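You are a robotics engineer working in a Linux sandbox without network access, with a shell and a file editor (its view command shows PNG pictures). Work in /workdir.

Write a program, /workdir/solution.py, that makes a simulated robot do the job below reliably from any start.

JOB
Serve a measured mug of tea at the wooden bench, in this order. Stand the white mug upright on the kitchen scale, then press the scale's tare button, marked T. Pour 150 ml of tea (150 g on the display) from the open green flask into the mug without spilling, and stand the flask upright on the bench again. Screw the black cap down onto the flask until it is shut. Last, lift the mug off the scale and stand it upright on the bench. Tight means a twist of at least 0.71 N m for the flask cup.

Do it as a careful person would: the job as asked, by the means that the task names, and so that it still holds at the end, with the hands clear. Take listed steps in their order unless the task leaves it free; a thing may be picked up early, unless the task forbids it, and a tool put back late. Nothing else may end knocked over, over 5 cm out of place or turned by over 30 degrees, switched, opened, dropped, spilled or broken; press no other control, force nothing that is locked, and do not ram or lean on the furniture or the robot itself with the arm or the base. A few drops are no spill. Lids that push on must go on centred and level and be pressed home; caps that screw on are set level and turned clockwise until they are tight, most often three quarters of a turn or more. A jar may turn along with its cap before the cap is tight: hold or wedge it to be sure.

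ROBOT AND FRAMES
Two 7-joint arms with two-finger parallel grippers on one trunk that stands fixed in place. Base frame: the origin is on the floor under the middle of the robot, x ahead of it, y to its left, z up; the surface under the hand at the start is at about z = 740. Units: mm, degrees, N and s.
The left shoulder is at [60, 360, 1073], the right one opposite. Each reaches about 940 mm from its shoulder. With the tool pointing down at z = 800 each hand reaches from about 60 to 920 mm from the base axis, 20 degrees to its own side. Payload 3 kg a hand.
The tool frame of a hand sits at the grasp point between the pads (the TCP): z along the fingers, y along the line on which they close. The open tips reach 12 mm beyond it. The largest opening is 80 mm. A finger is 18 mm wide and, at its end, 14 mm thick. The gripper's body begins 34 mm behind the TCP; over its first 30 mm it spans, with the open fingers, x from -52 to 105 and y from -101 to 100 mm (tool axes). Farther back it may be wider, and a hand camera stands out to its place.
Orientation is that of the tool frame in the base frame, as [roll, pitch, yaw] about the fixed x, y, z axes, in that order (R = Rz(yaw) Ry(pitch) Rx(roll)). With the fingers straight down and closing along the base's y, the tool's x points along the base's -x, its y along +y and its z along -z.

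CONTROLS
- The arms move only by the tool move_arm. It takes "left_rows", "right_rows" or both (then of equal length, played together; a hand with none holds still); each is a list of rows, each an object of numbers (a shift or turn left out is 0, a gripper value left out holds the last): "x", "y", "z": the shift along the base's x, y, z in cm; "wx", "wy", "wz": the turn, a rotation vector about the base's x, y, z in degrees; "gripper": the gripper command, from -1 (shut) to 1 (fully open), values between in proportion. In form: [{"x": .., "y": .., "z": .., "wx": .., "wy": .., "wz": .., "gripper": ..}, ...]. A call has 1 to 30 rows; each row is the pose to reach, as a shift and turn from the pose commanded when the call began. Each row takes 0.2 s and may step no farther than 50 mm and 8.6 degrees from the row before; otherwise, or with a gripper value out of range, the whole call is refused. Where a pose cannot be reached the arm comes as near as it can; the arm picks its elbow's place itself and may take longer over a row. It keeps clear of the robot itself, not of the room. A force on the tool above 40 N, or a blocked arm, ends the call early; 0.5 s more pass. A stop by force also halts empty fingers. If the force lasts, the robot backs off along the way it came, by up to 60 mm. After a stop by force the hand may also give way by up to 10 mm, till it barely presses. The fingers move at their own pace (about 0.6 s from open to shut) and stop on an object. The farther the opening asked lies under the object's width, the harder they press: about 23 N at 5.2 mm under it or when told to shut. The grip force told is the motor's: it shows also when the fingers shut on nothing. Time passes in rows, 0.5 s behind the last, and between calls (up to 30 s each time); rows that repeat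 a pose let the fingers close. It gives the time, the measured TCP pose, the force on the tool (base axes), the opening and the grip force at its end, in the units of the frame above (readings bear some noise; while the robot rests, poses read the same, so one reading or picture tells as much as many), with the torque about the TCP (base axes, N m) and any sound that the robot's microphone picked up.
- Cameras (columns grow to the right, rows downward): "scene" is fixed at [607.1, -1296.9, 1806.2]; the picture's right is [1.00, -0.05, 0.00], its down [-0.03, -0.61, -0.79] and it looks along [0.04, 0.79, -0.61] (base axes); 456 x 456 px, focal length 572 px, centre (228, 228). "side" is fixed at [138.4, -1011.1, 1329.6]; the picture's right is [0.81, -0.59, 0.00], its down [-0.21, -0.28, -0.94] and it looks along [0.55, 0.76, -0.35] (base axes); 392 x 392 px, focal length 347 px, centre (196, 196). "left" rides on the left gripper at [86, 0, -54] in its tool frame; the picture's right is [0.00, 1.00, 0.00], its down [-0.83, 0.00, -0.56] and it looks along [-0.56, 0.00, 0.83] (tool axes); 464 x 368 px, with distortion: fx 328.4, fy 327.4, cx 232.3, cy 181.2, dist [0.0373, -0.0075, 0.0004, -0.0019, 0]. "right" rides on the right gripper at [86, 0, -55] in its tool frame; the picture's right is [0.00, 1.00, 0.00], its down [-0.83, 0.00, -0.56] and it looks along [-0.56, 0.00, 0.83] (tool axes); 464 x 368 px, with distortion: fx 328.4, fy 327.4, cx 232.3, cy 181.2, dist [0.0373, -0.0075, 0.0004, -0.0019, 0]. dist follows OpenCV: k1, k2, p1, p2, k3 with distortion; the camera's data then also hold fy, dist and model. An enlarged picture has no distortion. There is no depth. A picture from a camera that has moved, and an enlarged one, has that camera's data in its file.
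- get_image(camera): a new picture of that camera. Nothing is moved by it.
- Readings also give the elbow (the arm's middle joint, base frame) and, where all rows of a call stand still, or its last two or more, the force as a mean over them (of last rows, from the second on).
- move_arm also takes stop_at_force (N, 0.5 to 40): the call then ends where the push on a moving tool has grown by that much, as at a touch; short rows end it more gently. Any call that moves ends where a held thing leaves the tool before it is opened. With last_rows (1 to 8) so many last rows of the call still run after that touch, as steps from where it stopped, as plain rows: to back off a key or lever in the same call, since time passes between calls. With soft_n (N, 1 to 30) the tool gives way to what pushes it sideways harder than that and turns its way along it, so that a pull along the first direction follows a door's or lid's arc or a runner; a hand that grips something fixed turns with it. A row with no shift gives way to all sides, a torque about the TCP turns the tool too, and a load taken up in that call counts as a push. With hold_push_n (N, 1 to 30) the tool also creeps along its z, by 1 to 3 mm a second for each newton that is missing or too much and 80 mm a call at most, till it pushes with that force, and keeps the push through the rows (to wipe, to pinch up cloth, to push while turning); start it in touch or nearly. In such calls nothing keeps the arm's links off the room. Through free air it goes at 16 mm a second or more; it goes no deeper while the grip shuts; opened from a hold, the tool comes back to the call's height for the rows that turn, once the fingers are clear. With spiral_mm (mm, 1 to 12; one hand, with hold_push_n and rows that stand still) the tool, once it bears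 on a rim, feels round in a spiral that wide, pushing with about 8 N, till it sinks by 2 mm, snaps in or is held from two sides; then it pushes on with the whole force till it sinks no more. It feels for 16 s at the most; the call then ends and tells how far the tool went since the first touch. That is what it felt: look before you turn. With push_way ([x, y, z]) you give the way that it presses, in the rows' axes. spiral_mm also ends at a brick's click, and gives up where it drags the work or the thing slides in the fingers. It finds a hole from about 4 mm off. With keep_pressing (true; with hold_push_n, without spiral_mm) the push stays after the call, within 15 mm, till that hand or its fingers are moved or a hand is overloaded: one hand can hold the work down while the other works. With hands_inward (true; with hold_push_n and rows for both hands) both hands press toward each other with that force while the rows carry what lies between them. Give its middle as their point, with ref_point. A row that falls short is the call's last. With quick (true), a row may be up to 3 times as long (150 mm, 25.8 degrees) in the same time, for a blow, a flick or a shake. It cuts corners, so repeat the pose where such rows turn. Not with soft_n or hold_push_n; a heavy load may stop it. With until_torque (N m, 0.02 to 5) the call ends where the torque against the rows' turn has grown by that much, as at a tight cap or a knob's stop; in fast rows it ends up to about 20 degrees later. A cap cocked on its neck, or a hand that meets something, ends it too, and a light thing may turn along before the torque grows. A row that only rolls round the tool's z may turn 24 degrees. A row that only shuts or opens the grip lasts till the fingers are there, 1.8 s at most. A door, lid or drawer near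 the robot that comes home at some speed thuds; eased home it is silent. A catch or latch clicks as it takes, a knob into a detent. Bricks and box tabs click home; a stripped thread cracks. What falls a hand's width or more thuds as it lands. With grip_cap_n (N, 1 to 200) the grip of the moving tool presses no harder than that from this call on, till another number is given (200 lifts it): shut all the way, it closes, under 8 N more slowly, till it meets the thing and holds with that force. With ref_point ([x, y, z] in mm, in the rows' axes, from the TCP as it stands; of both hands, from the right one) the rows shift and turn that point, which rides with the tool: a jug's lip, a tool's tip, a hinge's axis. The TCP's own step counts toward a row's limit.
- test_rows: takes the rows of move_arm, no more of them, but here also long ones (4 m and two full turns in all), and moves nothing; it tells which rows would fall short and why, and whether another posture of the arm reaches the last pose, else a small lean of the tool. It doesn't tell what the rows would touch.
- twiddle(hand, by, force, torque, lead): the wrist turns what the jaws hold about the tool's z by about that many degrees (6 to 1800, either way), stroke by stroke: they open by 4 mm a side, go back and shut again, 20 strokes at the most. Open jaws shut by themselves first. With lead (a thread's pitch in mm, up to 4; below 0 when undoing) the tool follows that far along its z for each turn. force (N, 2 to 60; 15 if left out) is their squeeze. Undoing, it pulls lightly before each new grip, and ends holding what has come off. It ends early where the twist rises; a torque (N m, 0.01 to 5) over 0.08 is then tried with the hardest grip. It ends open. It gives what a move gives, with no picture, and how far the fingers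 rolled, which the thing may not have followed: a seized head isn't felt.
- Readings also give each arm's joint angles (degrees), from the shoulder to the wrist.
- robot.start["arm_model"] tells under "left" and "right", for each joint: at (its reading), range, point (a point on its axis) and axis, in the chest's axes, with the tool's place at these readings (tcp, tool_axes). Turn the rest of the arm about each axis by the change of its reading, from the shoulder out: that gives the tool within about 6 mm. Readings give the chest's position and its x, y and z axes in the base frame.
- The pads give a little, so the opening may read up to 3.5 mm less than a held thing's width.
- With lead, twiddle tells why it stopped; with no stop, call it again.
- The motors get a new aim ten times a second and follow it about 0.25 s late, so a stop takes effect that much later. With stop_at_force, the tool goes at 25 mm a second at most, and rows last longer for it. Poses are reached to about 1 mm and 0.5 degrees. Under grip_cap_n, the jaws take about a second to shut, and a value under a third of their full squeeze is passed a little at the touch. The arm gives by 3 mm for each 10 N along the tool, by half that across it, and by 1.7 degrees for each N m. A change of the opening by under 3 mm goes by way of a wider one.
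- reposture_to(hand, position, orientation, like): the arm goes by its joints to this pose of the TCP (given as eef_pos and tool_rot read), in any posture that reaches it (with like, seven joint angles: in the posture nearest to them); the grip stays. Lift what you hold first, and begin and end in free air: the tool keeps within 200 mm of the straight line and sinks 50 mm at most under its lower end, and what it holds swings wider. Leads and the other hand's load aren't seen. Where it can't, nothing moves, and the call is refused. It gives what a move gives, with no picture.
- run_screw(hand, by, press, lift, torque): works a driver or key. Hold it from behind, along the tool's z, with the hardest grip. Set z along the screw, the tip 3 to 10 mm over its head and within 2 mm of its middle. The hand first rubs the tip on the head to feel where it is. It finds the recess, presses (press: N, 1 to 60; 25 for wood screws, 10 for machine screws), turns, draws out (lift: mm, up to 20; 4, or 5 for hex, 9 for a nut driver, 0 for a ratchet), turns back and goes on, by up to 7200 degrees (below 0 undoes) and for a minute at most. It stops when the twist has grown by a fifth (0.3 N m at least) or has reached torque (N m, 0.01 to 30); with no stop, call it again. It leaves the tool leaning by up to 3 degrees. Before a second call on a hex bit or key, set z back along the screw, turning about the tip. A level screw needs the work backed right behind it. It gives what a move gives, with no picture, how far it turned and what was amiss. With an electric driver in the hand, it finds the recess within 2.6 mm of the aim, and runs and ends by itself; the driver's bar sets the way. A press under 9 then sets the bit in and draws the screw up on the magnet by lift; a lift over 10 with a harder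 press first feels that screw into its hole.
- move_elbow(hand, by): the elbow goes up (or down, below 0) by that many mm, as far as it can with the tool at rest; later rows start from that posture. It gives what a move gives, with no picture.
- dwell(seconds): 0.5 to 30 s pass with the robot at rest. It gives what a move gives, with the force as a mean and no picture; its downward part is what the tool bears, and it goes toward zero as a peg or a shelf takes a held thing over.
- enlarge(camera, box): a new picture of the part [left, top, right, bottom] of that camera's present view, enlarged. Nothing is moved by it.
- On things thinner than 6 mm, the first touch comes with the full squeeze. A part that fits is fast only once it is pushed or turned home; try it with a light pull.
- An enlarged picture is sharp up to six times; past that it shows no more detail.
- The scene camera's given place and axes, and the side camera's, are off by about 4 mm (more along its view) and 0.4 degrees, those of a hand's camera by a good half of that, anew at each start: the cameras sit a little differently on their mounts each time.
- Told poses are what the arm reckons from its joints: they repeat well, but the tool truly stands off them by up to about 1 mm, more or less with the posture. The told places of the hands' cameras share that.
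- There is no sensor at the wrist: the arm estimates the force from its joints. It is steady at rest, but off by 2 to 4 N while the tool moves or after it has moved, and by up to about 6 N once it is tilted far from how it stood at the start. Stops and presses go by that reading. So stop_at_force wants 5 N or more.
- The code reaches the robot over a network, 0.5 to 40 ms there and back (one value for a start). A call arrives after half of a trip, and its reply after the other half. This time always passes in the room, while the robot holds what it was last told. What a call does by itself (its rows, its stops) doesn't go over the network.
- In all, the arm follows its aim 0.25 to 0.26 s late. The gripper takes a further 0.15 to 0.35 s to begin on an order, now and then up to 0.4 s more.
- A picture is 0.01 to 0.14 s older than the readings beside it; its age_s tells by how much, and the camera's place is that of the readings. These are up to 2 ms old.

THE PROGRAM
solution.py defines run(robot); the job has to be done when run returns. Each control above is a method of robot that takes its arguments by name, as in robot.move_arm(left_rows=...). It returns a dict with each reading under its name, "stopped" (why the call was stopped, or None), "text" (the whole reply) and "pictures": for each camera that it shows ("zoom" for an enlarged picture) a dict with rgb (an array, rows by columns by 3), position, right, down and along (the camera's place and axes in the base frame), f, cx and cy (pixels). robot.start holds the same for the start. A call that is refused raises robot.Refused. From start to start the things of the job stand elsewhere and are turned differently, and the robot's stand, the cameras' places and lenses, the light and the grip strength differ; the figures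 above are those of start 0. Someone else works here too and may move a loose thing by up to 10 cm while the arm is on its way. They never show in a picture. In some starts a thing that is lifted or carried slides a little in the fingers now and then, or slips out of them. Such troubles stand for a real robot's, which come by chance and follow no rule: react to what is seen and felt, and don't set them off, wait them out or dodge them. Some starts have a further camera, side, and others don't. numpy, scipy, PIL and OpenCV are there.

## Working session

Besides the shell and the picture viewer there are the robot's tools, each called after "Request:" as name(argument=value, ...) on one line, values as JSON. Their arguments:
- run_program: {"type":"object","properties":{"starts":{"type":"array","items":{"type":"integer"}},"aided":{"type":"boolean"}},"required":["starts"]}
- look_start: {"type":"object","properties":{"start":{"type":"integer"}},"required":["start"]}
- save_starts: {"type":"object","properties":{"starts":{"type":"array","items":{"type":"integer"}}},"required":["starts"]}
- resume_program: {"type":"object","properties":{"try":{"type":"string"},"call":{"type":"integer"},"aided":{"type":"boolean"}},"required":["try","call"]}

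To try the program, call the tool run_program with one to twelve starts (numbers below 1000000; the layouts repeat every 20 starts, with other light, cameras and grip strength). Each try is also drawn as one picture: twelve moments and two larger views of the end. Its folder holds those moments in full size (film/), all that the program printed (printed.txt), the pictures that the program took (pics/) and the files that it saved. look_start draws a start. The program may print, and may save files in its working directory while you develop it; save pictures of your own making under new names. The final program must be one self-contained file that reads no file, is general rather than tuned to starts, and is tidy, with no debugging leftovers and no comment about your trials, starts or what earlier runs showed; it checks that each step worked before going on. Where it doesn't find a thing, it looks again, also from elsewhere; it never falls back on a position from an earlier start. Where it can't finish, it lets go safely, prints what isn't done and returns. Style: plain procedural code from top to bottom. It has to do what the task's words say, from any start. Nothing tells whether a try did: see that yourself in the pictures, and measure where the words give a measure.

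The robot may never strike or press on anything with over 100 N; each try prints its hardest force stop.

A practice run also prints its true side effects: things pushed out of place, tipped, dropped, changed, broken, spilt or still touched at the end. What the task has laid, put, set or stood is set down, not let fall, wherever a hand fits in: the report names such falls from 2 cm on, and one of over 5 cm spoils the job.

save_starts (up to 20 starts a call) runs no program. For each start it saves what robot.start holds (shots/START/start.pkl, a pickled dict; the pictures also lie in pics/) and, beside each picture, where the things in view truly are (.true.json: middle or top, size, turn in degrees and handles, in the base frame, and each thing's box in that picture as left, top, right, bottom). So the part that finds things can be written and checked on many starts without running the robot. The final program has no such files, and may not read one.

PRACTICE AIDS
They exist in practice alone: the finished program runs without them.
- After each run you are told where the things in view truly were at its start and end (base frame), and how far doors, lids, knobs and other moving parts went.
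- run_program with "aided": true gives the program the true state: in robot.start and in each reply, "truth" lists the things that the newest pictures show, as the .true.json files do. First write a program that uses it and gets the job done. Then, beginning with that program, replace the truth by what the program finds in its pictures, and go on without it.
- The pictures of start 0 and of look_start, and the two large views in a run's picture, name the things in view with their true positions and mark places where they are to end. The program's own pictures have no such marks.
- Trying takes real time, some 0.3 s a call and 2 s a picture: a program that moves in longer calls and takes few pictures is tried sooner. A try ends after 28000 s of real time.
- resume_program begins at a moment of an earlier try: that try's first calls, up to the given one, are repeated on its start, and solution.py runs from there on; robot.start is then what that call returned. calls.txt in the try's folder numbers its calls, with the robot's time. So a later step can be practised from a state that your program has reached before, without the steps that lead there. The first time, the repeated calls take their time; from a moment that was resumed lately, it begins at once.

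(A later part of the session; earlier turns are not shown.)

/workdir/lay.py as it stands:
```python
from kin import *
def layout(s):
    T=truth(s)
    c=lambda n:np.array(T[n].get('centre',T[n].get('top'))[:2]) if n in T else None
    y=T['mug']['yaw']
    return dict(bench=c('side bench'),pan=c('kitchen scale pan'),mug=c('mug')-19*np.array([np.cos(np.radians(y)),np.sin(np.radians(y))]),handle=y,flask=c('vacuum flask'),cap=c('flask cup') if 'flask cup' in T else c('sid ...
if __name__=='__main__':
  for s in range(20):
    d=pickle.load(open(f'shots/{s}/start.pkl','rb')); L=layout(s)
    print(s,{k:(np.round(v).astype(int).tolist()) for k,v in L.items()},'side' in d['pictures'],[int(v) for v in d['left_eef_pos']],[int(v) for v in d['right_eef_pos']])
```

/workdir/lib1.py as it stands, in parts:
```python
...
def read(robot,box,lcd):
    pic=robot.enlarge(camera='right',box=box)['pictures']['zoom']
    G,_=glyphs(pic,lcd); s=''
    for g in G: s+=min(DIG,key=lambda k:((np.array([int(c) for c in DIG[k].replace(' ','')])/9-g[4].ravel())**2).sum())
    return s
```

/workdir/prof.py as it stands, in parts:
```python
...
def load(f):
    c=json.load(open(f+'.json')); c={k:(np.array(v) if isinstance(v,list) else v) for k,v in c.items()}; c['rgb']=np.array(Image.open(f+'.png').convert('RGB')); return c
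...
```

View /workdir/pics/m.png

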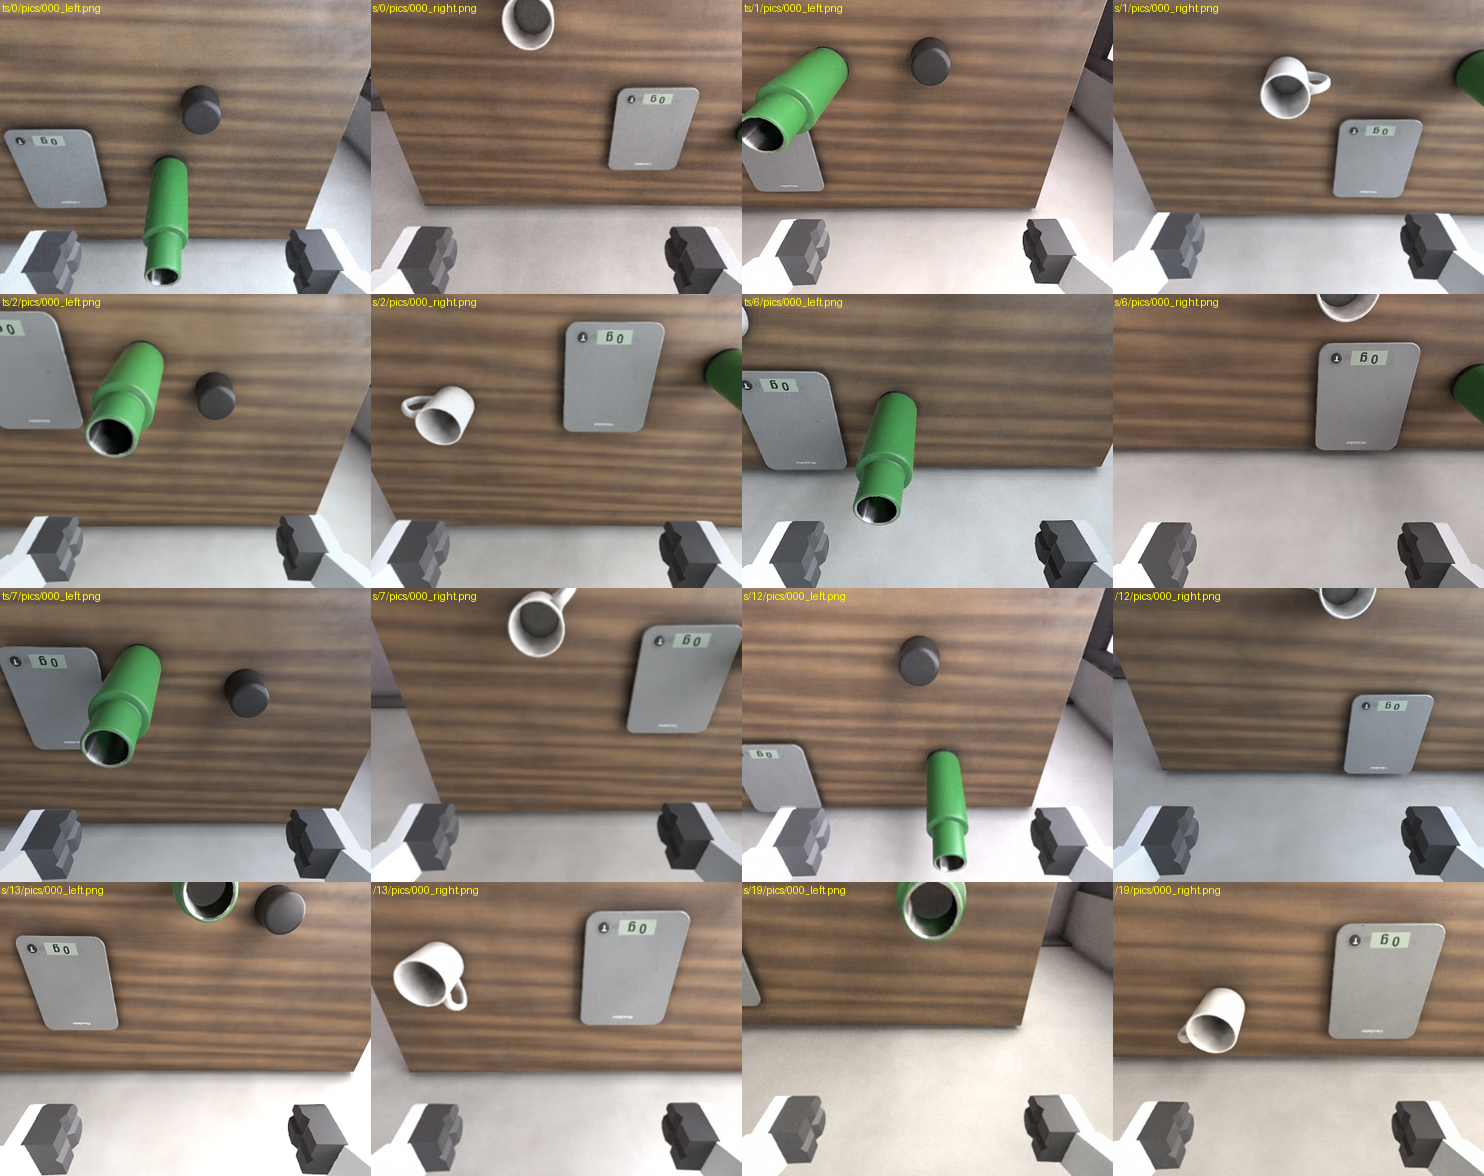

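```bash
cd /workdir
mkdir -p src; cat > src/a_head.py <<'E'
"""Serve a measured mug of tea: mug on the scale, tare, pour, cap the flask, mug on the bench.

The right hand carries the mug by its rim, presses the tare button, reads the display and steadies
the flask. The left hand pours and screws the cap on. Lengths are in mm, angles in degrees.
"""
import cv2
import numpy as np
from scipy.spatial.transform import Rotation

UP = np.array([0.0, 0.0, 1.0])
BENCH = 740.0
PAN = BENCH + 18
PORTION = 150
TIGHT = 0.9

# Round things, as (radius, height) from the foot up.
SHAPE = {'mug': [(38, 2), (40, 94)],
         'flask': [(38, 2), (38, 189), (27, 197), (27, 253)],
         'cap': [(37, 1), (34, 65)]}
MOUTH = 253
# Places on the scale, from the middle of its pan, with the display toward -x.
PLATE = np.array([-18.0, 0, 0])
PLATE_HALF = np.array([110.0, 85])
BUTTON = np.array([-104.0, -55, 3])
DISPLAY = np.array([-104.0, 0.5, 0.5])
# Heights of the grips above the foot of each thing.
RIM_GRIP, POUR_GRIP, HOLD_GRIP, CAP_GRIP = 81, 135, 85, 48

HANDS = ('left', 'right')
OTHER = {'left': 'right', 'right': 'left'}
SIDE = {'left': 1, 'right': -1}
DOWN_POSTURE = np.array([5.0, -5, 5, 110, 0, 80, 10])
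LEVEL_POSTURE = np.array([60.0, 10, -35, 130, -110, 65, -35])
# The gripper's body, camera and flange as balls (x, y, z, radius) in the tool frame.
GRIPPER = np.array([[0, y, -64, 31] for y in (-72, -36, 0, 36, 72)]
                   + [[86, 0, -54, 28], [50, 0, -70, 22], [-32, 0, -58, 24], [0, 0, -125, 50]], float)
NO_LOAD = np.zeros((0, 4))

state = {}
world = {}
held = {}
lens_shift = {}


class Trouble(Exception):
    """A step did not come out as it should."""


# ---------------------------------------------------------------- geometry

def toward(angle):
    a = np.radians(angle)
    return np.stack([np.cos(a), np.sin(a), np.zeros_like(a)], -1)


def bearing(v):
    return np.degrees(np.arctan2(v[..., 1], v[..., 0]))


def wrap(angle):
    return (angle + 180) % 360 - 180


def apart(a, b):
    return np.linalg.norm((a - b)[..., :2], axis=-1)


def grid(*axes):
    return np.stack(np.meshgrid(*axes, indexing='ij'), -1).reshape(-1, len(axes)).astype(float)


def tool(heading, lean=0, roll=0):
    """Fingers leaning from straight down toward the heading; at roll 0 the camera is behind them."""
    angles = np.stack(np.broadcast_arrays(heading, 180 - np.asarray(lean), roll), -1)
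    return Rotation.from_euler('ZYZ', angles, degrees=True)


def level(heading, tip=0):
    """Fingers level with the camera on top, tipped to the right."""
    return tool(heading, 90, 180 + np.asarray(tip))


def back(pose, by):
    return pose[0] - by * pose[1].apply(UP), pose[1]


def above(pose, by):
    return pose[0] + np.multiply.outer(by, UP), pose[1]


def between(a, b, part):
    turn = (b[1] * a[1].inv()).as_rotvec()
    return a[0] + part * (b[0] - a[0]), Rotation.from_rotvec(part * turn) * a[1]


def view(target, heading, elevation, distance):
    """The tool pose from which a hand's camera looks straight at the target."""
    turn = tool(heading, 56 - np.asarray(elevation))
    ray = turn.apply([-0.56, 0, 0.83]) * np.asarray(distance)[..., None]
    return target - ray - turn.apply([86, 0, -54]), turn


def on_scale(place):
    return world['scale'] + Rotation.from_euler('z', world['scale turn'], degrees=True).apply(place)


def spot_room(spots, skip):
    """Distance from places on the bench to its edges and to the other things."""
    low, high = world['bench']
    room = np.minimum(spots[:, :2] - low, high - spots[:, :2]).min(1)
    local = Rotation.from_euler('z', -world['scale turn'], degrees=True).apply(spots - on_scale(PLATE))
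    room = np.minimum(room, np.linalg.norm(np.maximum(abs(local[:, :2]) - PLATE_HALF, 0), axis=1))
    for x, y, radius, _ in posts(skip):
        room = np.minimum(room, apart(spots, np.array([x, y, 0])) - radius)
    return room


def posts(skip):
    """The things in the way, as upright cylinders (x, y, radius, top)."""
    parts = [('flask', world['flask'], 38, 195), ('flask', world['flask'], 30, 265),
             ('cap', world['cap'], 37, 66), ('mug', world['mug'], 40, 95),
             ('handle', world['mug'] + 60 * toward(world['handle']), 17, 85)]
    return [(p[0], p[1], radius, p[2] + height) for name, p, radius, height in parts if name not in skip]

E
cat > src/b_arm.py <<'E'

# ---------------------------------------------------------------- planning

def chain(hand, joints):
    """Tool poses, joint points and joint axes for many sets of joint angles."""
    model = state['arm_model'][hand]
    turn = np.tile(np.array(state['chest axes']).T, (len(joints), 1, 1))
    shift = np.array(state['chest position'])
    points, axes = [], []
    for angle, at, point, axis in zip(joints.T, model['at'], model['point'], model['axis']):
        points.append(turn @ point + shift)
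        axes.append(turn @ axis)
        turn = turn @ Rotation.from_rotvec(np.outer(angle - at, axis), degrees=True).as_matrix()
        shift = points[-1] - turn @ point
    return turn @ model['tcp'] + shift, turn @ np.transpose(model['tool_axes']), np.stack(points, 1), np.stack(axes, 1)


def solve(hand, pose, joints, rounds):
    """Joint angles for many poses, by small steps from the given ones, and how far each falls short."""
    low, high = np.transpose(state['arm_model'][hand]['range'])
    for _ in range(rounds):
        tcp, turn, points, axes = chain(hand, joints)
        twist = (pose[1] * Rotation.from_matrix(turn, assume_valid=True).inv()).as_rotvec()
        error = np.hstack([(pose[0] - tcp) / 300, twist])
        jacobian = np.concatenate([np.cross(axes, tcp[:, None] - points) / 300, axes], 2).transpose(0, 2, 1)
        ease = -0.05 * ((2 * joints - low - high) / (high - low))[..., None] ** 7
        square = jacobian @ jacobian.transpose(0, 2, 1) + 1e-3 * np.eye(6)
        step = (ease + jacobian.transpose(0, 2, 1) @ np.linalg.solve(square, error[..., None] - jacobian @ ease))[..., 0]
        step *= 0.35 / np.maximum(abs(step).max(1, keepdims=True), 0.35)
        joints = np.clip(joints + np.degrees(step), low, high)
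    return joints, 300 * np.linalg.norm(error, axis=1)


def balls(hand, joints, gap=80, load=NO_LOAD):
    """Centres and radii of balls that fill the fingers, their load, the gripper and the forearm."""
    tcp, turn, points, _ = chain(hand, joints)
    fingers = [[0, s * (gap / 2 + r - 4), z, r] for s in (1, -1) for z, r in ((2, 11), (-20, 15))]
    local = np.vstack([fingers, load, GRIPPER, [[0, 0, -200, 55]]])
    forearm = [points[:, 4] + part * (points[:, 3] - points[:, 4]) for part in (0, 0.25, 0.5, 0.75, 1)]
    centres = np.concatenate([tcp[:, None] + local[:, :3] @ turn.transpose(0, 2, 1), np.stack(forearm, 1)], 1)
    return centres, np.r_[local[:, 3], [62] * len(forearm)]


def strain(hand, route, joints, skip=(), gap=80, load=NO_LOAD, parts=1, alone=False):
    """How awkward each of many routes is, by its room and its joints' play, and the joints at its end."""
    count = max(len(np.atleast_2d(p)) for p, _ in route)
    joints = np.broadcast_to(joints, (count, 7))
    low, high = np.transpose(state['arm_model'][hand]['range'])
    low[3] = 32
    others, other_radii = balls(OTHER[hand], joints_of(OTHER[hand])[None])
    poses = [between(a, b, (k + 1) / parts) for a, b in zip(route, route[1:]) for k in range(parts)]
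    costs = []
    for pose in route[:1] + poses:
        joints, short = solve(hand, pose, joints, 6 if costs else 14)
        centres, radii = balls(hand, joints, gap, load)
        room = world['bench'][1][0] - centres[..., 0]
        loose = slice(4 + len(load), None)
        room[:, loose] = np.minimum(room[:, loose], centres[:, loose, 2] - PAN + 20)
        for x, y, radius, top in posts(skip):
            beside = np.maximum(apart(centres, np.array([x, y, 0])) - radius, 0)
            room = np.minimum(room, np.hypot(beside, np.maximum(centres[..., 2] - top, 0)))
        if not alone:
            gaps = np.linalg.norm(centres[:, :, None] - others[0], axis=3) - other_radii
            room = np.minimum(room, gaps.min(2) - 15)
        room = (room - radii).min(1)
        play = np.minimum(joints - low, high - joints).min(1)
        costs.append((np.maximum(40 - room, 0) / 10) ** 2 + 10 * np.maximum(8 - room, 0)
                     + (np.maximum(22 - play, 0) / 5) ** 2 + 20 * np.maximum(short - 2, 0))
    return np.max(costs, 0) + 0.2 * np.mean(costs, 0), joints


def cheapest(cost, what):
    if not len(cost) or cost.min() > 100:
        raise Trouble('no room or reach to ' + what)
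    return cost.argmin()


def shoulder(hand):
    return chain(hand, joints_of(hand)[None])[2][0, 0]


# ---------------------------------------------------------------- moving

def call(control, **arguments):
    reply = control(**arguments)
    state.update(reply)
    return reply


def joints_of(hand):
    return np.array(state[hand + '_joint angles'], float)


def pose_of(hand):
    return np.array(state[hand + '_eef_pos'], float), Rotation.from_euler('xyz', state[hand + '_tool_rot'], degrees=True)


def glide(robot, hand, pose, step=35, turn=7, gripper=None, **options):
    """Go straight to the pose, at so many mm and degrees a row. Returns why it stopped, or None."""
    while True:
        here = pose_of(hand)
        shift, twist = pose[0] - here[0], (pose[1] * here[1].inv()).as_rotvec(degrees=True)
        count = int(max(np.linalg.norm(shift) / step, np.linalg.norm(twist) / turn)) + 1
        rows = [dict(zip(('x', 'y', 'z', 'wx', 'wy', 'wz'), (np.r_[shift / 10, twist] * (k + 1) / count).tolist()))
                for k in range(min(count, 30))]
        if gripper is not None:
            rows[0]['gripper'] = gripper
        stopped = call(robot.move_arm, **{hand + '_rows': rows}, **options)['stopped']
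        if stopped or count <= 30 or np.linalg.norm(pose_of(hand)[0] - here[0]) < 1:
            return stopped


def move(robot, hand, pose, within=6, **options):
    """A glide that has to arrive, with whatever the hand holds."""
    for _ in range(3):
        stopped = glide(robot, hand, pose, **options)
        if stopped or (hand in held and state[hand + '_grip_width'] < 2):
            raise Trouble('the %s hand was stopped: %s' % (hand, stopped or 'it lost its load'))
        miss = np.linalg.norm(pose_of(hand)[0] - pose[0])
        if miss < within:
            return
    if miss > 6:
        raise Trouble('the %s hand fell short by %.0f mm' % (hand, miss))


def travel(robot, hand, pose, load=NO_LOAD, skip=(), **options):
    """Move to the pose, over whatever stands in the way."""
    here = pose_of(hand)
    height, rise, sink = grid(np.arange(min(here[0][2], pose[0][2]), 1260, 40), (0, 1), (0, 1)).T
    route = [here, above(here, rise * (height - here[0][2])), above(pose, sink * (height - pose[0][2])), pose]
    cost, _ = strain(hand, route, joints_of(hand), skip, state[hand + '_grip_width'], load, parts=6)
    length = sum(np.linalg.norm(b[0] - a[0], axis=-1) for a, b in zip(route, route[1:]))
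    best = (cost + length / 300).argmin()
    for (places, turn), end in ((route[1], here), (route[2], pose)):
        if abs(places[best, 2] - end[0][2]) > 5:
            glide_on(robot, hand, (places[best], turn), **options)
    move(robot, hand, pose, **options)


def glide_on(robot, hand, pose, **options):
    """A glide to a point on the way, which need not be met exactly."""
    stopped = glide(robot, hand, pose, **options)
    if stopped:
        raise Trouble('the %s hand was stopped: %s' % (hand, stopped))


def grip(robot, hand, command):
    call(robot.move_arm, **{hand + '_rows': [{'gripper': command}] * 3})
    return state[hand + '_grip_width']


def lookout(hand):
    return view(np.array([620, 250 * SIDE[hand] - 30, BENCH]), 0, 75, 570)


def ready(hand):
    return np.array([640.0, 230 * SIDE[hand], 1150]), level(30 * SIDE[hand])


def is_level(hand):
    return pose_of(hand)[1].apply(UP)[2] > -0.3


def swing(robot, hand, pose, posture):
    """Change between the posture for pointing down and the one for level fingers."""
    like, _ = solve(hand, pose, posture[None], 30)
    reply = call(robot.reposture_to, hand=hand, position=pose[0].tolist(), like=like[0].tolist(),
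                 orientation=(pose[1] * Rotation.from_rotvec([0, 2e-3, 0])).as_euler('xyz', degrees=True).tolist())
    if reply['stopped']:
        raise Trouble('the %s arm was stopped: %s' % (hand, reply['stopped']))


def park(robot, hand):
    """Bring an empty hand up to where its camera overlooks its half of the bench."""
    if is_level(hand):
        travel(robot, hand, ready(hand))
        swing(robot, hand, lookout(hand), DOWN_POSTURE)
    else:
        travel(robot, hand, lookout(hand), gripper=1)

E
python -c "
import scipy,inspect
from scipy.spatial.transform import Rotation as R
print(scipy.__version__, R.from_matrix.__doc__[:1500])" | grep -n -i "assume\|^1\." ; sed -n 1,60p runs/007_start0/calls.txt | cut -c1-160 | head -20
```

```text
1:1.16.1 Rotation.from_matrix(cls, matrix)
1 2.5 s move_arm
2 3.4 s move_arm
3 4.1 s move_arm
4 4.8 s move_arm
5 6.9 s move_arm
6 8.8 s move_arm
7 9.9 s move_arm
8 9.9 s get_image
9 13.4 s move_arm
10 15.9 s move_arm
11 17.4 s move_arm
12 18.9 s move_arm
13 18.9 s get_image
14 20.7 s move_arm
15 20.7 s get_image
16 22.1 s move_arm
17 22.8 s move_arm
18 23.5 s move_arm
19 26.0 s move_arm
20 27.5 s move_arm
```

```bash
cd /workdir; sed -i 's/, assume_valid=True//' src/b_arm.py
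python - <<'E'
s=open('src/b_arm.py').read()
s=s.replace("""        joints, short = solve(hand, pose, joints, 6 if costs else 14)
""","""        before = joints
        joints, short = solve(hand, pose, joints, 6 if costs else 16)
""").replace("""+ 20 * np.maximum(short - 2, 0))""","""+ 20 * np.maximum(short - 2, 0)
                     + (abs(joints - before).max(1) / 60) ** 2)""")
open('src/b_arm.py','w').write(s)
s=open('src/a_head.py').read()
s=s.replace("RIM_GRIP, POUR_GRIP, HOLD_GRIP, CAP_GRIP = 81,","RIM_GRIP, POUR_GRIP, HOLD_GRIP, CAP_GRIP = 80,")
s=s.replace("NO_LOAD = np.zeros((0, 4))\n","""NO_LOAD = np.zeros((0, 4))
MUG_LOAD = np.array([[0, y, 30, 45] for y in (-45, 45)], float)
FLASK_LOAD = np.array([[x, 0, 5, 41] for x in (-102, -55, -10, 30)] + [[95, 0, 5, 30]], float)
CAP_LOAD = np.array([[0, 0, 15, 45]], float)
""")
open('src/a_head.py','w').write(s)
E
cat > src/d_plan.py <<'E'

# ---------------------------------------------------------------- grips and places

def rim_pose(foot, heading, side, lean):
    """Fingers astride the mug's wall, on the left (side 1) or right (side -1) of the heading."""
    along = toward(heading) * (5 * np.sin(np.radians(lean)))[..., None]
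    return above((foot + 37 * toward(heading + 90 * side) - along, tool(heading, lean)), RIM_GRIP + lean / 8)


def body_pose(foot, heading, height):
    """Level fingers round the flask's body."""
    return foot + height * UP - 5 * toward(heading), level(heading)


def pour_pose(tip, heading, rise):
    """The flask tipped toward the mug, with its lip over the mug once the tea can reach it."""
    turn = level(heading, tip)
    lip = turn.apply([MOUTH - POUR_GRIP, 25, 5])
    place = world['mug'] + toward(heading + 90) * (14 + np.interp(tip, [0, 30, 50, 60], [115, 50, 10, 0])) - lip
    sine, cosine = np.sin(np.radians(tip)), np.cos(np.radians(tip))
    lowest = np.maximum(PAN + 27 + max(POUR_GRIP * cosine + 38 * sine, 100), PAN + 122 - lip[..., 2])
    place[..., 2] = lowest + rise
    return place, turn


def button_pose(heading, lean):
    """The lowest edge of the shut fingers on the tare button."""
    turn = tool(heading, lean)
    edge = np.stack(np.broadcast_arrays(np.minimum(lean, 7), 0, 12), -1)
    return on_scale(BUTTON) - turn.apply(edge), turn


def plan_mug(spots, spot_costs):
    """How to take the mug and where to set it down: heading, side, lean, spot and heading there."""
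    index, first, side, lean, second = grid(range(len(spots)), range(-80, 81, 20), (1, -1),
                                            (0, 10, 20, 28, 36), range(-45, 46, 15)).T
    goals = spots[index.astype(int)]
    cost = spot_costs[index.astype(int)] + (lean / 15) ** 2 + (first / 60) ** 2 + (second / 45) ** 2
    first += bearing(world['mug'] - shoulder('right'))
    second += bearing(goals - shoulder('right'))
    cost += 4 * np.maximum(60 - abs(wrap(world['handle'] - first - 90 * side)), 0)
    to_button = wrap(world['handle'] + second - first - bearing(on_scale(BUTTON) - goals))
    cost += (goals[:, 2] > BENCH) * 8 * np.maximum(1 - abs(to_button) / 70, 0)
    take, put = rim_pose(world['mug'], first, side, lean), rim_pose(goals, second, side, lean)
    taking, joints = strain('right', [back(take, 70), take], DOWN_POSTURE, ('mug',), 36)
    putting, _ = strain('right', [above(take, 45), above(put, 30)], joints, ('mug', 'handle'), 36, MUG_LOAD, parts=3)
    best = cheapest(cost + 0.5 * taking + putting, 'carry the mug')
    return first[best], side[best], lean[best], goals[best], second[best]


def plan_press():
    heading, lean = grid(range(-30, 91, 15), range(10, 51, 8)).T
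    press = button_pose(heading, lean)
    cost, _ = strain('right', [above(press, 60), press], DOWN_POSTURE, gap=0)
    best = cheapest(cost + (lean / 25) ** 2, 'press the tare button')
    return heading[best], lean[best]


def plan_watch(attempt):
    """A view of the display from the front right, out of the left arm's way and of the window's glare."""
    heading, elevation, distance = grid((30, 45, 60, 75), (44, 52, 60), (320, 380, 440)).T
    pose = view(on_scale(DISPLAY), heading, elevation, distance)
    cost, _ = strain('right', [pose], DOWN_POSTURE)
    wanted = (45, 30, 60)[attempt % 3]
    best = cheapest(cost + ((heading - wanted) / 10) ** 2 + ((elevation - 52) / 6) ** 2 + ((distance - 380) / 50) ** 2,
                    'watch the display')
    return pose[0][best], pose[1][best]


def body_costs(hand, feet, slant, height):
    """Cost and heading of gripping the flask at each foot, slanting inward from the line to the shoulder."""
    heading = bearing(feet - shoulder(hand)) + SIDE[hand] * slant
    pose = body_pose(feet, heading, height)
    start, _ = solve(hand, ready(hand), LEVEL_POSTURE[None], 30)
    route = [above(back(pose, 95), 130), back(pose, 95), pose]
    cost, _ = strain(hand, route, start, ('flask',), alone=True)
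    return cost + ((slant - 40) / 20) ** 2, heading


def plan_body_grip(hand, height):
    cost, heading = body_costs(hand, world['flask'], np.arange(10, 111, 5.0), height)
    return heading[cheapest(cost, 'grip the flask')]


def plan_pour():
    """The hand's heading while it pours, and how much higher than usual it has to stay."""
    heading, rise = grid(range(-6, 25, 6), (0, 12, 25, 40)).T
    route = [above(pose_of('left'), rise)] + [pour_pose(tip, heading, rise) for tip in (0, 30, 60, 90)]
    cost, _ = strain('left', route, joints_of('left'), ('flask', 'mug', 'handle'), 74, FLASK_LOAD, parts=3, alone=True)
    best = cheapest(cost + ((heading - 16) / 8) ** 2 + (rise / 10) ** 2, 'pour')
    return heading[best], rise[best]


def plan_stand():
    """A place for the flask where the right hand can steady it and the left can put the cap on."""
    spots = grid(range(440, 761, 20), range(-200, 301, 20), [BENCH])
    room = spot_room(spots, ('flask',))
    spots, room = spots[room > 55], room[room > 55]
    slants = np.arange(20, 81, 15.0)
    feet, slant = np.repeat(spots, len(slants), 0), np.tile(slants, len(spots))
    leaving, heading = body_costs('left', feet, slant, POUR_GRIP)
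    holding, _ = body_costs('right', feet, slant, HOLD_GRIP)
    capping, _ = strain('left', [(spots + 330 * UP, tool(bearing(spots - shoulder('left'))))], DOWN_POSTURE,
                        ('flask',), alone=True)
    cost = (holding.reshape(len(spots), -1).min(1) + capping + (np.maximum(90 - room, 0) / 15) ** 2
            + (np.maximum(210 - apart(spots, world['cap']), 0) / 20) ** 2 + apart(spots, pose_of('left')[0]) / 200)
    best = cheapest(np.repeat(cost, len(slants)) + leaving, 'stand the flask')
    return feet[best], heading[best]


def plan_cap():
    slant = np.arange(-90, 91, 15.0)
    heading = bearing(world['cap'] - shoulder('left')) + slant
    pose = world['cap'] + CAP_GRIP * UP + 0 * toward(heading), tool(heading)
    cost, _ = strain('left', [above(pose, 100), pose], DOWN_POSTURE, ('cap',))
    return heading[cheapest(cost + (slant / 50) ** 2, 'take the cap')]


def bench_spots():
    """Some free places for the mug, near the scale and toward the right arm, with their costs."""
    spots = grid(range(400, 861, 40), range(-600, 1, 40), [BENCH])
    cost = ((np.maximum(130 - spot_room(spots, ('mug', 'handle')), 0) / 6) ** 2 + apart(spots, world['mug']) / 100
            + (np.maximum(abs(apart(spots, shoulder('right')) - 630) - 80, 0) / 30) ** 2)
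    order = cost.argsort()[:3]
    return spots[order], cost[order]


def pan_spots():
    """The middle of the pan and places a little nearer, for a scale at the end of the arm's reach."""
    nearer = np.array([0.0, 12, 24])
    return world['scale'] - np.outer(nearer, toward(bearing(world['scale'] - shoulder('right')))), (nearer / 9) ** 2

E
cat > sim.py <<'E'
import sys,pickle,time,numpy as np
src=''.join(open('/workdir/src/'+f).read() for f in('a_head.py','b_arm.py','d_plan.py'))
exec(src)
from lay import layout
S0=pickle.load(open('/workdir/shots/0/start.pkl','rb'))
LOG=[]
_ch=cheapest
def cheapest(cost,what):
    LOG.append(cost.min()); return cost.argmin()
def setq(h,q):
    p,R,_,_=chain(h,q[None]); state[h+'_joint angles']=q; state[h+'_eef_pos']=p[0]
    import warnings
    with warnings.catch_warnings():
        warnings.simplefilter('ignore'); state[h+'_tool_rot']=Rotation.from_matrix(R[0]).as_euler('xyz',degrees=True)
TR=[]
def goto(h,pose,seed=None):
    if seed is not None: setq(h,solve(h,pose,seed[None],40)[0][0]); return
    a=pose_of(h); q=joints_of(h)[None]
    for k in range(1,11): q,e=solve(h,between(a,pose,k/10),q,5)
    setq(h,q[0])
def trav(h,pose,load=NO_LOAD,skip=()):
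    here=pose_of(h)
    height, rise, sink = grid(np.arange(min(here[0][2], pose[0][2]), 1260, 40), (0, 1), (0, 1)).T
    route = [here, above(here, rise * (height - here[0][2])), above(pose, sink * (height - pose[0][2])), pose]
    cost, q = strain(h, route, joints_of(h), skip, 80, load, parts=6)
    length = sum(np.linalg.norm(b[0] - a[0], axis=-1) for a, b in zip(route, route[1:]))
    b=(cost + length / 300).argmin(); TR.append(cost[b]); setq(h,q[b])
def random_layout(r):
    while 1:
        b=np.array([r.choice([540,690,740,740,790,790]),r.choice([-100,-50,0,50])])
        pan=np.array([r.uniform(max(600,b[0]-135),min(915,b[0]+200)),r.uniform(-210,0)])
        f=np.array([r.uniform(max(460,b[0]-240),min(910,b[0]+160)),r.uniform(-45,400)]); cap=b+[-120,300]
        m=np.array([r.uniform(max(495,b[0]-235),min(810,b[0]+170)),r.uniform(-490,-125)])
        ds=lambda p:np.linalg.norm(np.maximum(abs(p-pan+[18,0])-[110,85],0))
        if ds(f)>55 and np.linalg.norm(f-cap)>100 and ds(m)>85 and np.linalg.norm(f-m)>200 and ds(cap)>60 and np.linalg.norm(pan)<920:
            return dict(bench=b,pan=pan,mug=m,handle=r.uniform(-180,180),flask=f,cap=cap)
def trial(L):
    state.update(S0); LOG.clear(); TR.clear(); z=lambda p,h=BENCH:np.r_[p,h].astype(float)
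    world.update({'scale':z(L['pan'],PAN),'scale turn':0,'mug':z(L['mug']),'handle':L['handle'],'flask':z(L['flask']),'cap':z(L['cap']),'bench':(L['bench']-[280,580],L['bench']+[280,580])})
    for h in HANDS: goto(h,lookout(h),DOWN_POSTURE)
    h1,sd,ln,goal,h2=plan_mug(*pan_spots()); o=['mug %d/%d/%d/%d/%d'%(h1,sd,ln,apart(goal,world['scale']),h2)]
    trav('right',back(rim_pose(world['mug'],h1,sd,ln),70))
    world['mug']=goal; world['handle']+=h2-h1; goto('right',back(rim_pose(goal,h2,sd,ln),60),DOWN_POSTURE)
    hh,ll=plan_press(); o.append('T %d/%d'%(hh,ll)); trav('right',above(button_pose(hh,ll),60)); trav('right',plan_watch(0)); trav('right',lookout('right'))
    g=plan_body_grip('left',POUR_GRIP); o.append('g %d'%(g-bearing(world['flask']-shoulder('left'))))
    goto('left',ready('left'),LEVEL_POSTURE); P=body_pose(world['flask'],g,POUR_GRIP); trav('left',back(P,95)); goto('left',above(P,45))
    ps,rise=plan_pour(); o.append('p %d/%d'%(ps,rise)); goto('left',pour_pose(0,ps,rise)); world['flask']=world['flask']*0+[pose_of('left')[0][0],pose_of('left')[0][1],785]
    trav('right',plan_watch(0)); m=999
    for t in(30,60,90):
        goto('left',pour_pose(t,ps,rise)); a,ra=balls('left',joints_of('left')[None],74,FLASK_LOAD); b,rb=balls('right',joints_of('right')[None])
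        m=min(m,(np.linalg.norm(a[0][:,None]-b[0],axis=2)-ra[:,None]-rb).min())
    o.append('gap %d'%m); goto('left',pour_pose(0,ps,rise)); trav('right',lookout('right'))
    S,hs=plan_stand(); o.append('S %d,%d/%d'%(S[0],S[1],hs)); P=body_pose(S,hs,POUR_GRIP); trav('left',above(P,35),FLASK_LOAD,('flask',)); world['flask']=S
    goto('left',back(P,80)); trav('left',ready('left')); goto('left',lookout('left'),DOWN_POSTURE)
    g=plan_body_grip('right',HOLD_GRIP); o.append('h %d'%g); goto('right',ready('right'),LEVEL_POSTURE); P=body_pose(S,g,HOLD_GRIP); trav('right',back(P,95)); goto('right',P)
    c=plan_cap(); o.append('c %d'%c); trav('left',(world['cap']+120*UP,tool(c))); trav('left',(S+330*UP,tool(bearing(S-shoulder('left')))),CAP_LOAD,('cap',))
    world['cap']=S+200*UP; trav('left',lookout('left')); goto('right',back(P,80)); trav('right',ready('right')); goto('right',lookout('right'),DOWN_POSTURE)
    h1,sd,ln,goal,h2=plan_mug(*bench_spots()); o.append('off %d/%d/%d/%d,%d/%d'%(h1,sd,ln,goal[0],goal[1],h2))
    return ' '.join(o),np.array(LOG),np.array(TR)
if __name__=='__main__':
    a,b=int(sys.argv[1]),int(sys.argv[2]); lim=float(sys.argv[3]) if len(sys.argv)>3 else -1
    for s in range(a,b):
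        L=layout(s) if s<20 else random_layout(np.random.default_rng(s)); t=time.time()
        o,c,tr=trial(L)
        if max(c.max(),tr.max())>lim:
            print(s,o,'|',' '.join('%.0f'%v for v in c),'|',' '.join('%.0f'%v for v in tr),'| %.1fs'%(time.time()-t))
            if lim>0: print('    ',{k:(np.round(v).astype(int).tolist()) for k,v in L.items()})
E
OMP_NUM_THREADS=1 python sim.py 0 20
```

```text
0 mug -7/1/10/0/55 T 0/10 g 40 p 18/0 gap 65 S 580,80/6 h 0 c -6 off 45/1/10/760,-240/9 | 2 1 0 0 0 0 2 1 1 4 | 0 1 0 0 0 0 0 0 0 1 0 43 0 1 | 5.9s
1 mug 30/-1/36/12/4 T 60/18 g 40 p 18/0 gap 89 S 700,80/11 h -5 c -65 off 0/-1/36/760,-280/6 | 10 2 0 0 0 0 2 1 3 9 | 0 2 0 0 0 0 0 0 0 1 0 43 0 1 | 5.4s
2 mug -4/1/0/0/25 T 0/10 g 40 p 18/0 gap 75 S 540,60/2 h 1 c -11 off 65/1/0/640,-320/3 | 1 2 2 0 0 2 3 1 1 3 | 0 1 1 1 0 1 1 0 0 1 0 43 0 1 | 5.1s
3 mug -40/1/28/0/32 T 0/10 g 40 p 18/0 gap 100 S 680,40/7 h -7 c -70 off 37/1/28/760,-320/3 | 5 1 1 0 0 1 3 1 3 8 | 0 1 0 0 0 0 0 0 0 1 0 43 0 1 | 5.6s
4 mug 51/-1/10/0/-12 T 60/10 g 35 p 18/0 gap 92 S 680,80/10 h -4 c 24 off -2/-1/10/760,-320/3 | 2 1 1 1 0 1 2 1 1 4 | 0 1 0 0 0 0 0 0 0 1 0 43 0 1 | 5.4s
5 mug 0/-1/0/0/14 T 0/10 g 50 p 18/0 gap 98 S 660,20/5 h -7 c 33 off 14/-1/0/760,-400/-3 | 1 1 1 1 0 1 2 1 1 3 | 0 1 0 0 1 0 0 0 0 1 0 43 0 1 | 5.7s
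6 mug -21/1/0/0/32 T 0/10 g 40 p 18/0 gap 88 S 660,40/6 h -6 c -53 off 17/1/0/680,-400/-3 | 2 1 1 0 0 1 2 1 5 5 | 0 1 0 0 0 0 0 0 0 1 2 43 0 1 | 5.8s
7 mug 11/-1/0/0/15 T 60/10 g 40 p 18/0 gap 59 S 540,160/27 h 7 c -1 off 10/-1/0/680,-240/10 | 1 1 0 0 0 0 3 1 1 3 | 0 1 0 0 0 0 0 0 0 1 0 43 0 1 | 5.7s
8 mug -30/1/0/0/33 T 0/10 g 40 p 18/0 gap 86 S 680,80/10 h -4 c -51 off 18/1/0/760,-320/3 | 1 1 1 0 0 1 2 1 2 3 | 0 1 0 0 0 0 0 0 0 1 0 43 0 1 | 6.0s
9 mug 13/1/0/0/21 T 60/10 g 40 p 18/0 gap 79 S 600,60/5 h -2 c -10 off 1/1/0/720,-320/3 | 1 1 1 0 0 1 3 1 0 3 | 0 1 0 0 0 0 0 0 0 1 0 43 0 1 | 5.2s
10 mug -6/1/0/0/53 T 0/10 g 40 p 18/0 gap 74 S 700,140/16 h -2 c -46 off 63/1/0/760,-280/6 | 1 1 0 0 0 0 2 1 2 4 | 0 1 0 0 0 0 0 0 0 1 0 43 0 1 | 5.9s
11 mug -2/-1/0/0/10 T 60/10 g 65 p 12/0 gap 81 S 540,100/21 h 3 c -6 off 5/-1/0/720,-280/6 | 1 1 0 3 3 0 3 1 1 3 | 0 1 0 0 0 0 0 0 0 1 0 43 0 1 | 5.8s
12 mug 44/1/36/11/53 T 0/18 g 40 p 18/0 gap 72 S 700,160/17 h 0 c -31 off 43/1/36/760,-240/9 | 14 2 0 0 0 0 2 1 1 12 | 0 2 0 0 0 0 0 0 0 1 0 43 0 1 | 6.5s
13 mug -3/-1/0/0/23 T 60/10 g 50 p 18/0 gap 74 S 680,120/13 h -2 c -16 off 23/-1/0/760,-280/6 | 0 1 0 1 0 0 2 1 1 3 | 0 1 0 0 0 0 0 0 0 1 0 43 0 1 | 6.1s
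14 mug -6/-1/0/0/24 T 60/10 g 55 p 18/0 gap 75 S 540,60/2 h 1 c -11 off 24/-1/0/640,-320/3 | 0 1 1 1 0 1 3 1 1 2 | 0 1 0 0 0 0 0 0 0 1 0 43 0 1 | 5.9s
15 mug 9/-1/0/0/11 T 0/10 g 40 p 18/0 gap 100 S 660,20/5 h -7 c -6 off 11/-1/0/760,-440/-6 | 1 1 1 0 0 1 2 1 1 3 | 0 1 0 0 0 0 0 0 0 1 0 43 0 1 | 6.5s
16 mug -14/1/0/0/29 T 0/10 g 45 p 18/0 gap 60 S 680,180/18 h 1 c -31 off 49/1/0/680,-240/10 | 0 2 0 0 0 0 2 1 9 3 | 0 1 1 0 0 0 0 0 0 1 0 43 0 1 | 6.2s
17 mug -4/-1/0/0/25 T 60/10 g 40 p 18/0 gap 71 S 600,120/11 h 1 c -5 off 25/-1/0/720,-280/6 | 1 1 0 0 0 0 3 1 0 3 | 0 1 0 0 0 0 0 0 0 1 0 43 0 1 | 6.8s
18 mug -2/1/10/0/32 T 0/10 g 40 p 18/0 gap 96 S 680,80/10 h -4 c 0 off 17/1/10/760,-360/0 | 1 1 1 0 0 1 2 1 0 4 | 0 1 0 0 0 0 0 0 0 1 0 43 0 1 | 6.4s
19 mug -17/1/0/0/26 T 60/10 g 65 p 18/0 gap 69 S 640,140/14 h 0 c -39 off 46/1/0/680,-280/7 | 0 1 0 2 0 0 2 1 7 3 | 0 1 0 0 0 0 0 0 0 1 5 43 0 1 | 7.0s
```

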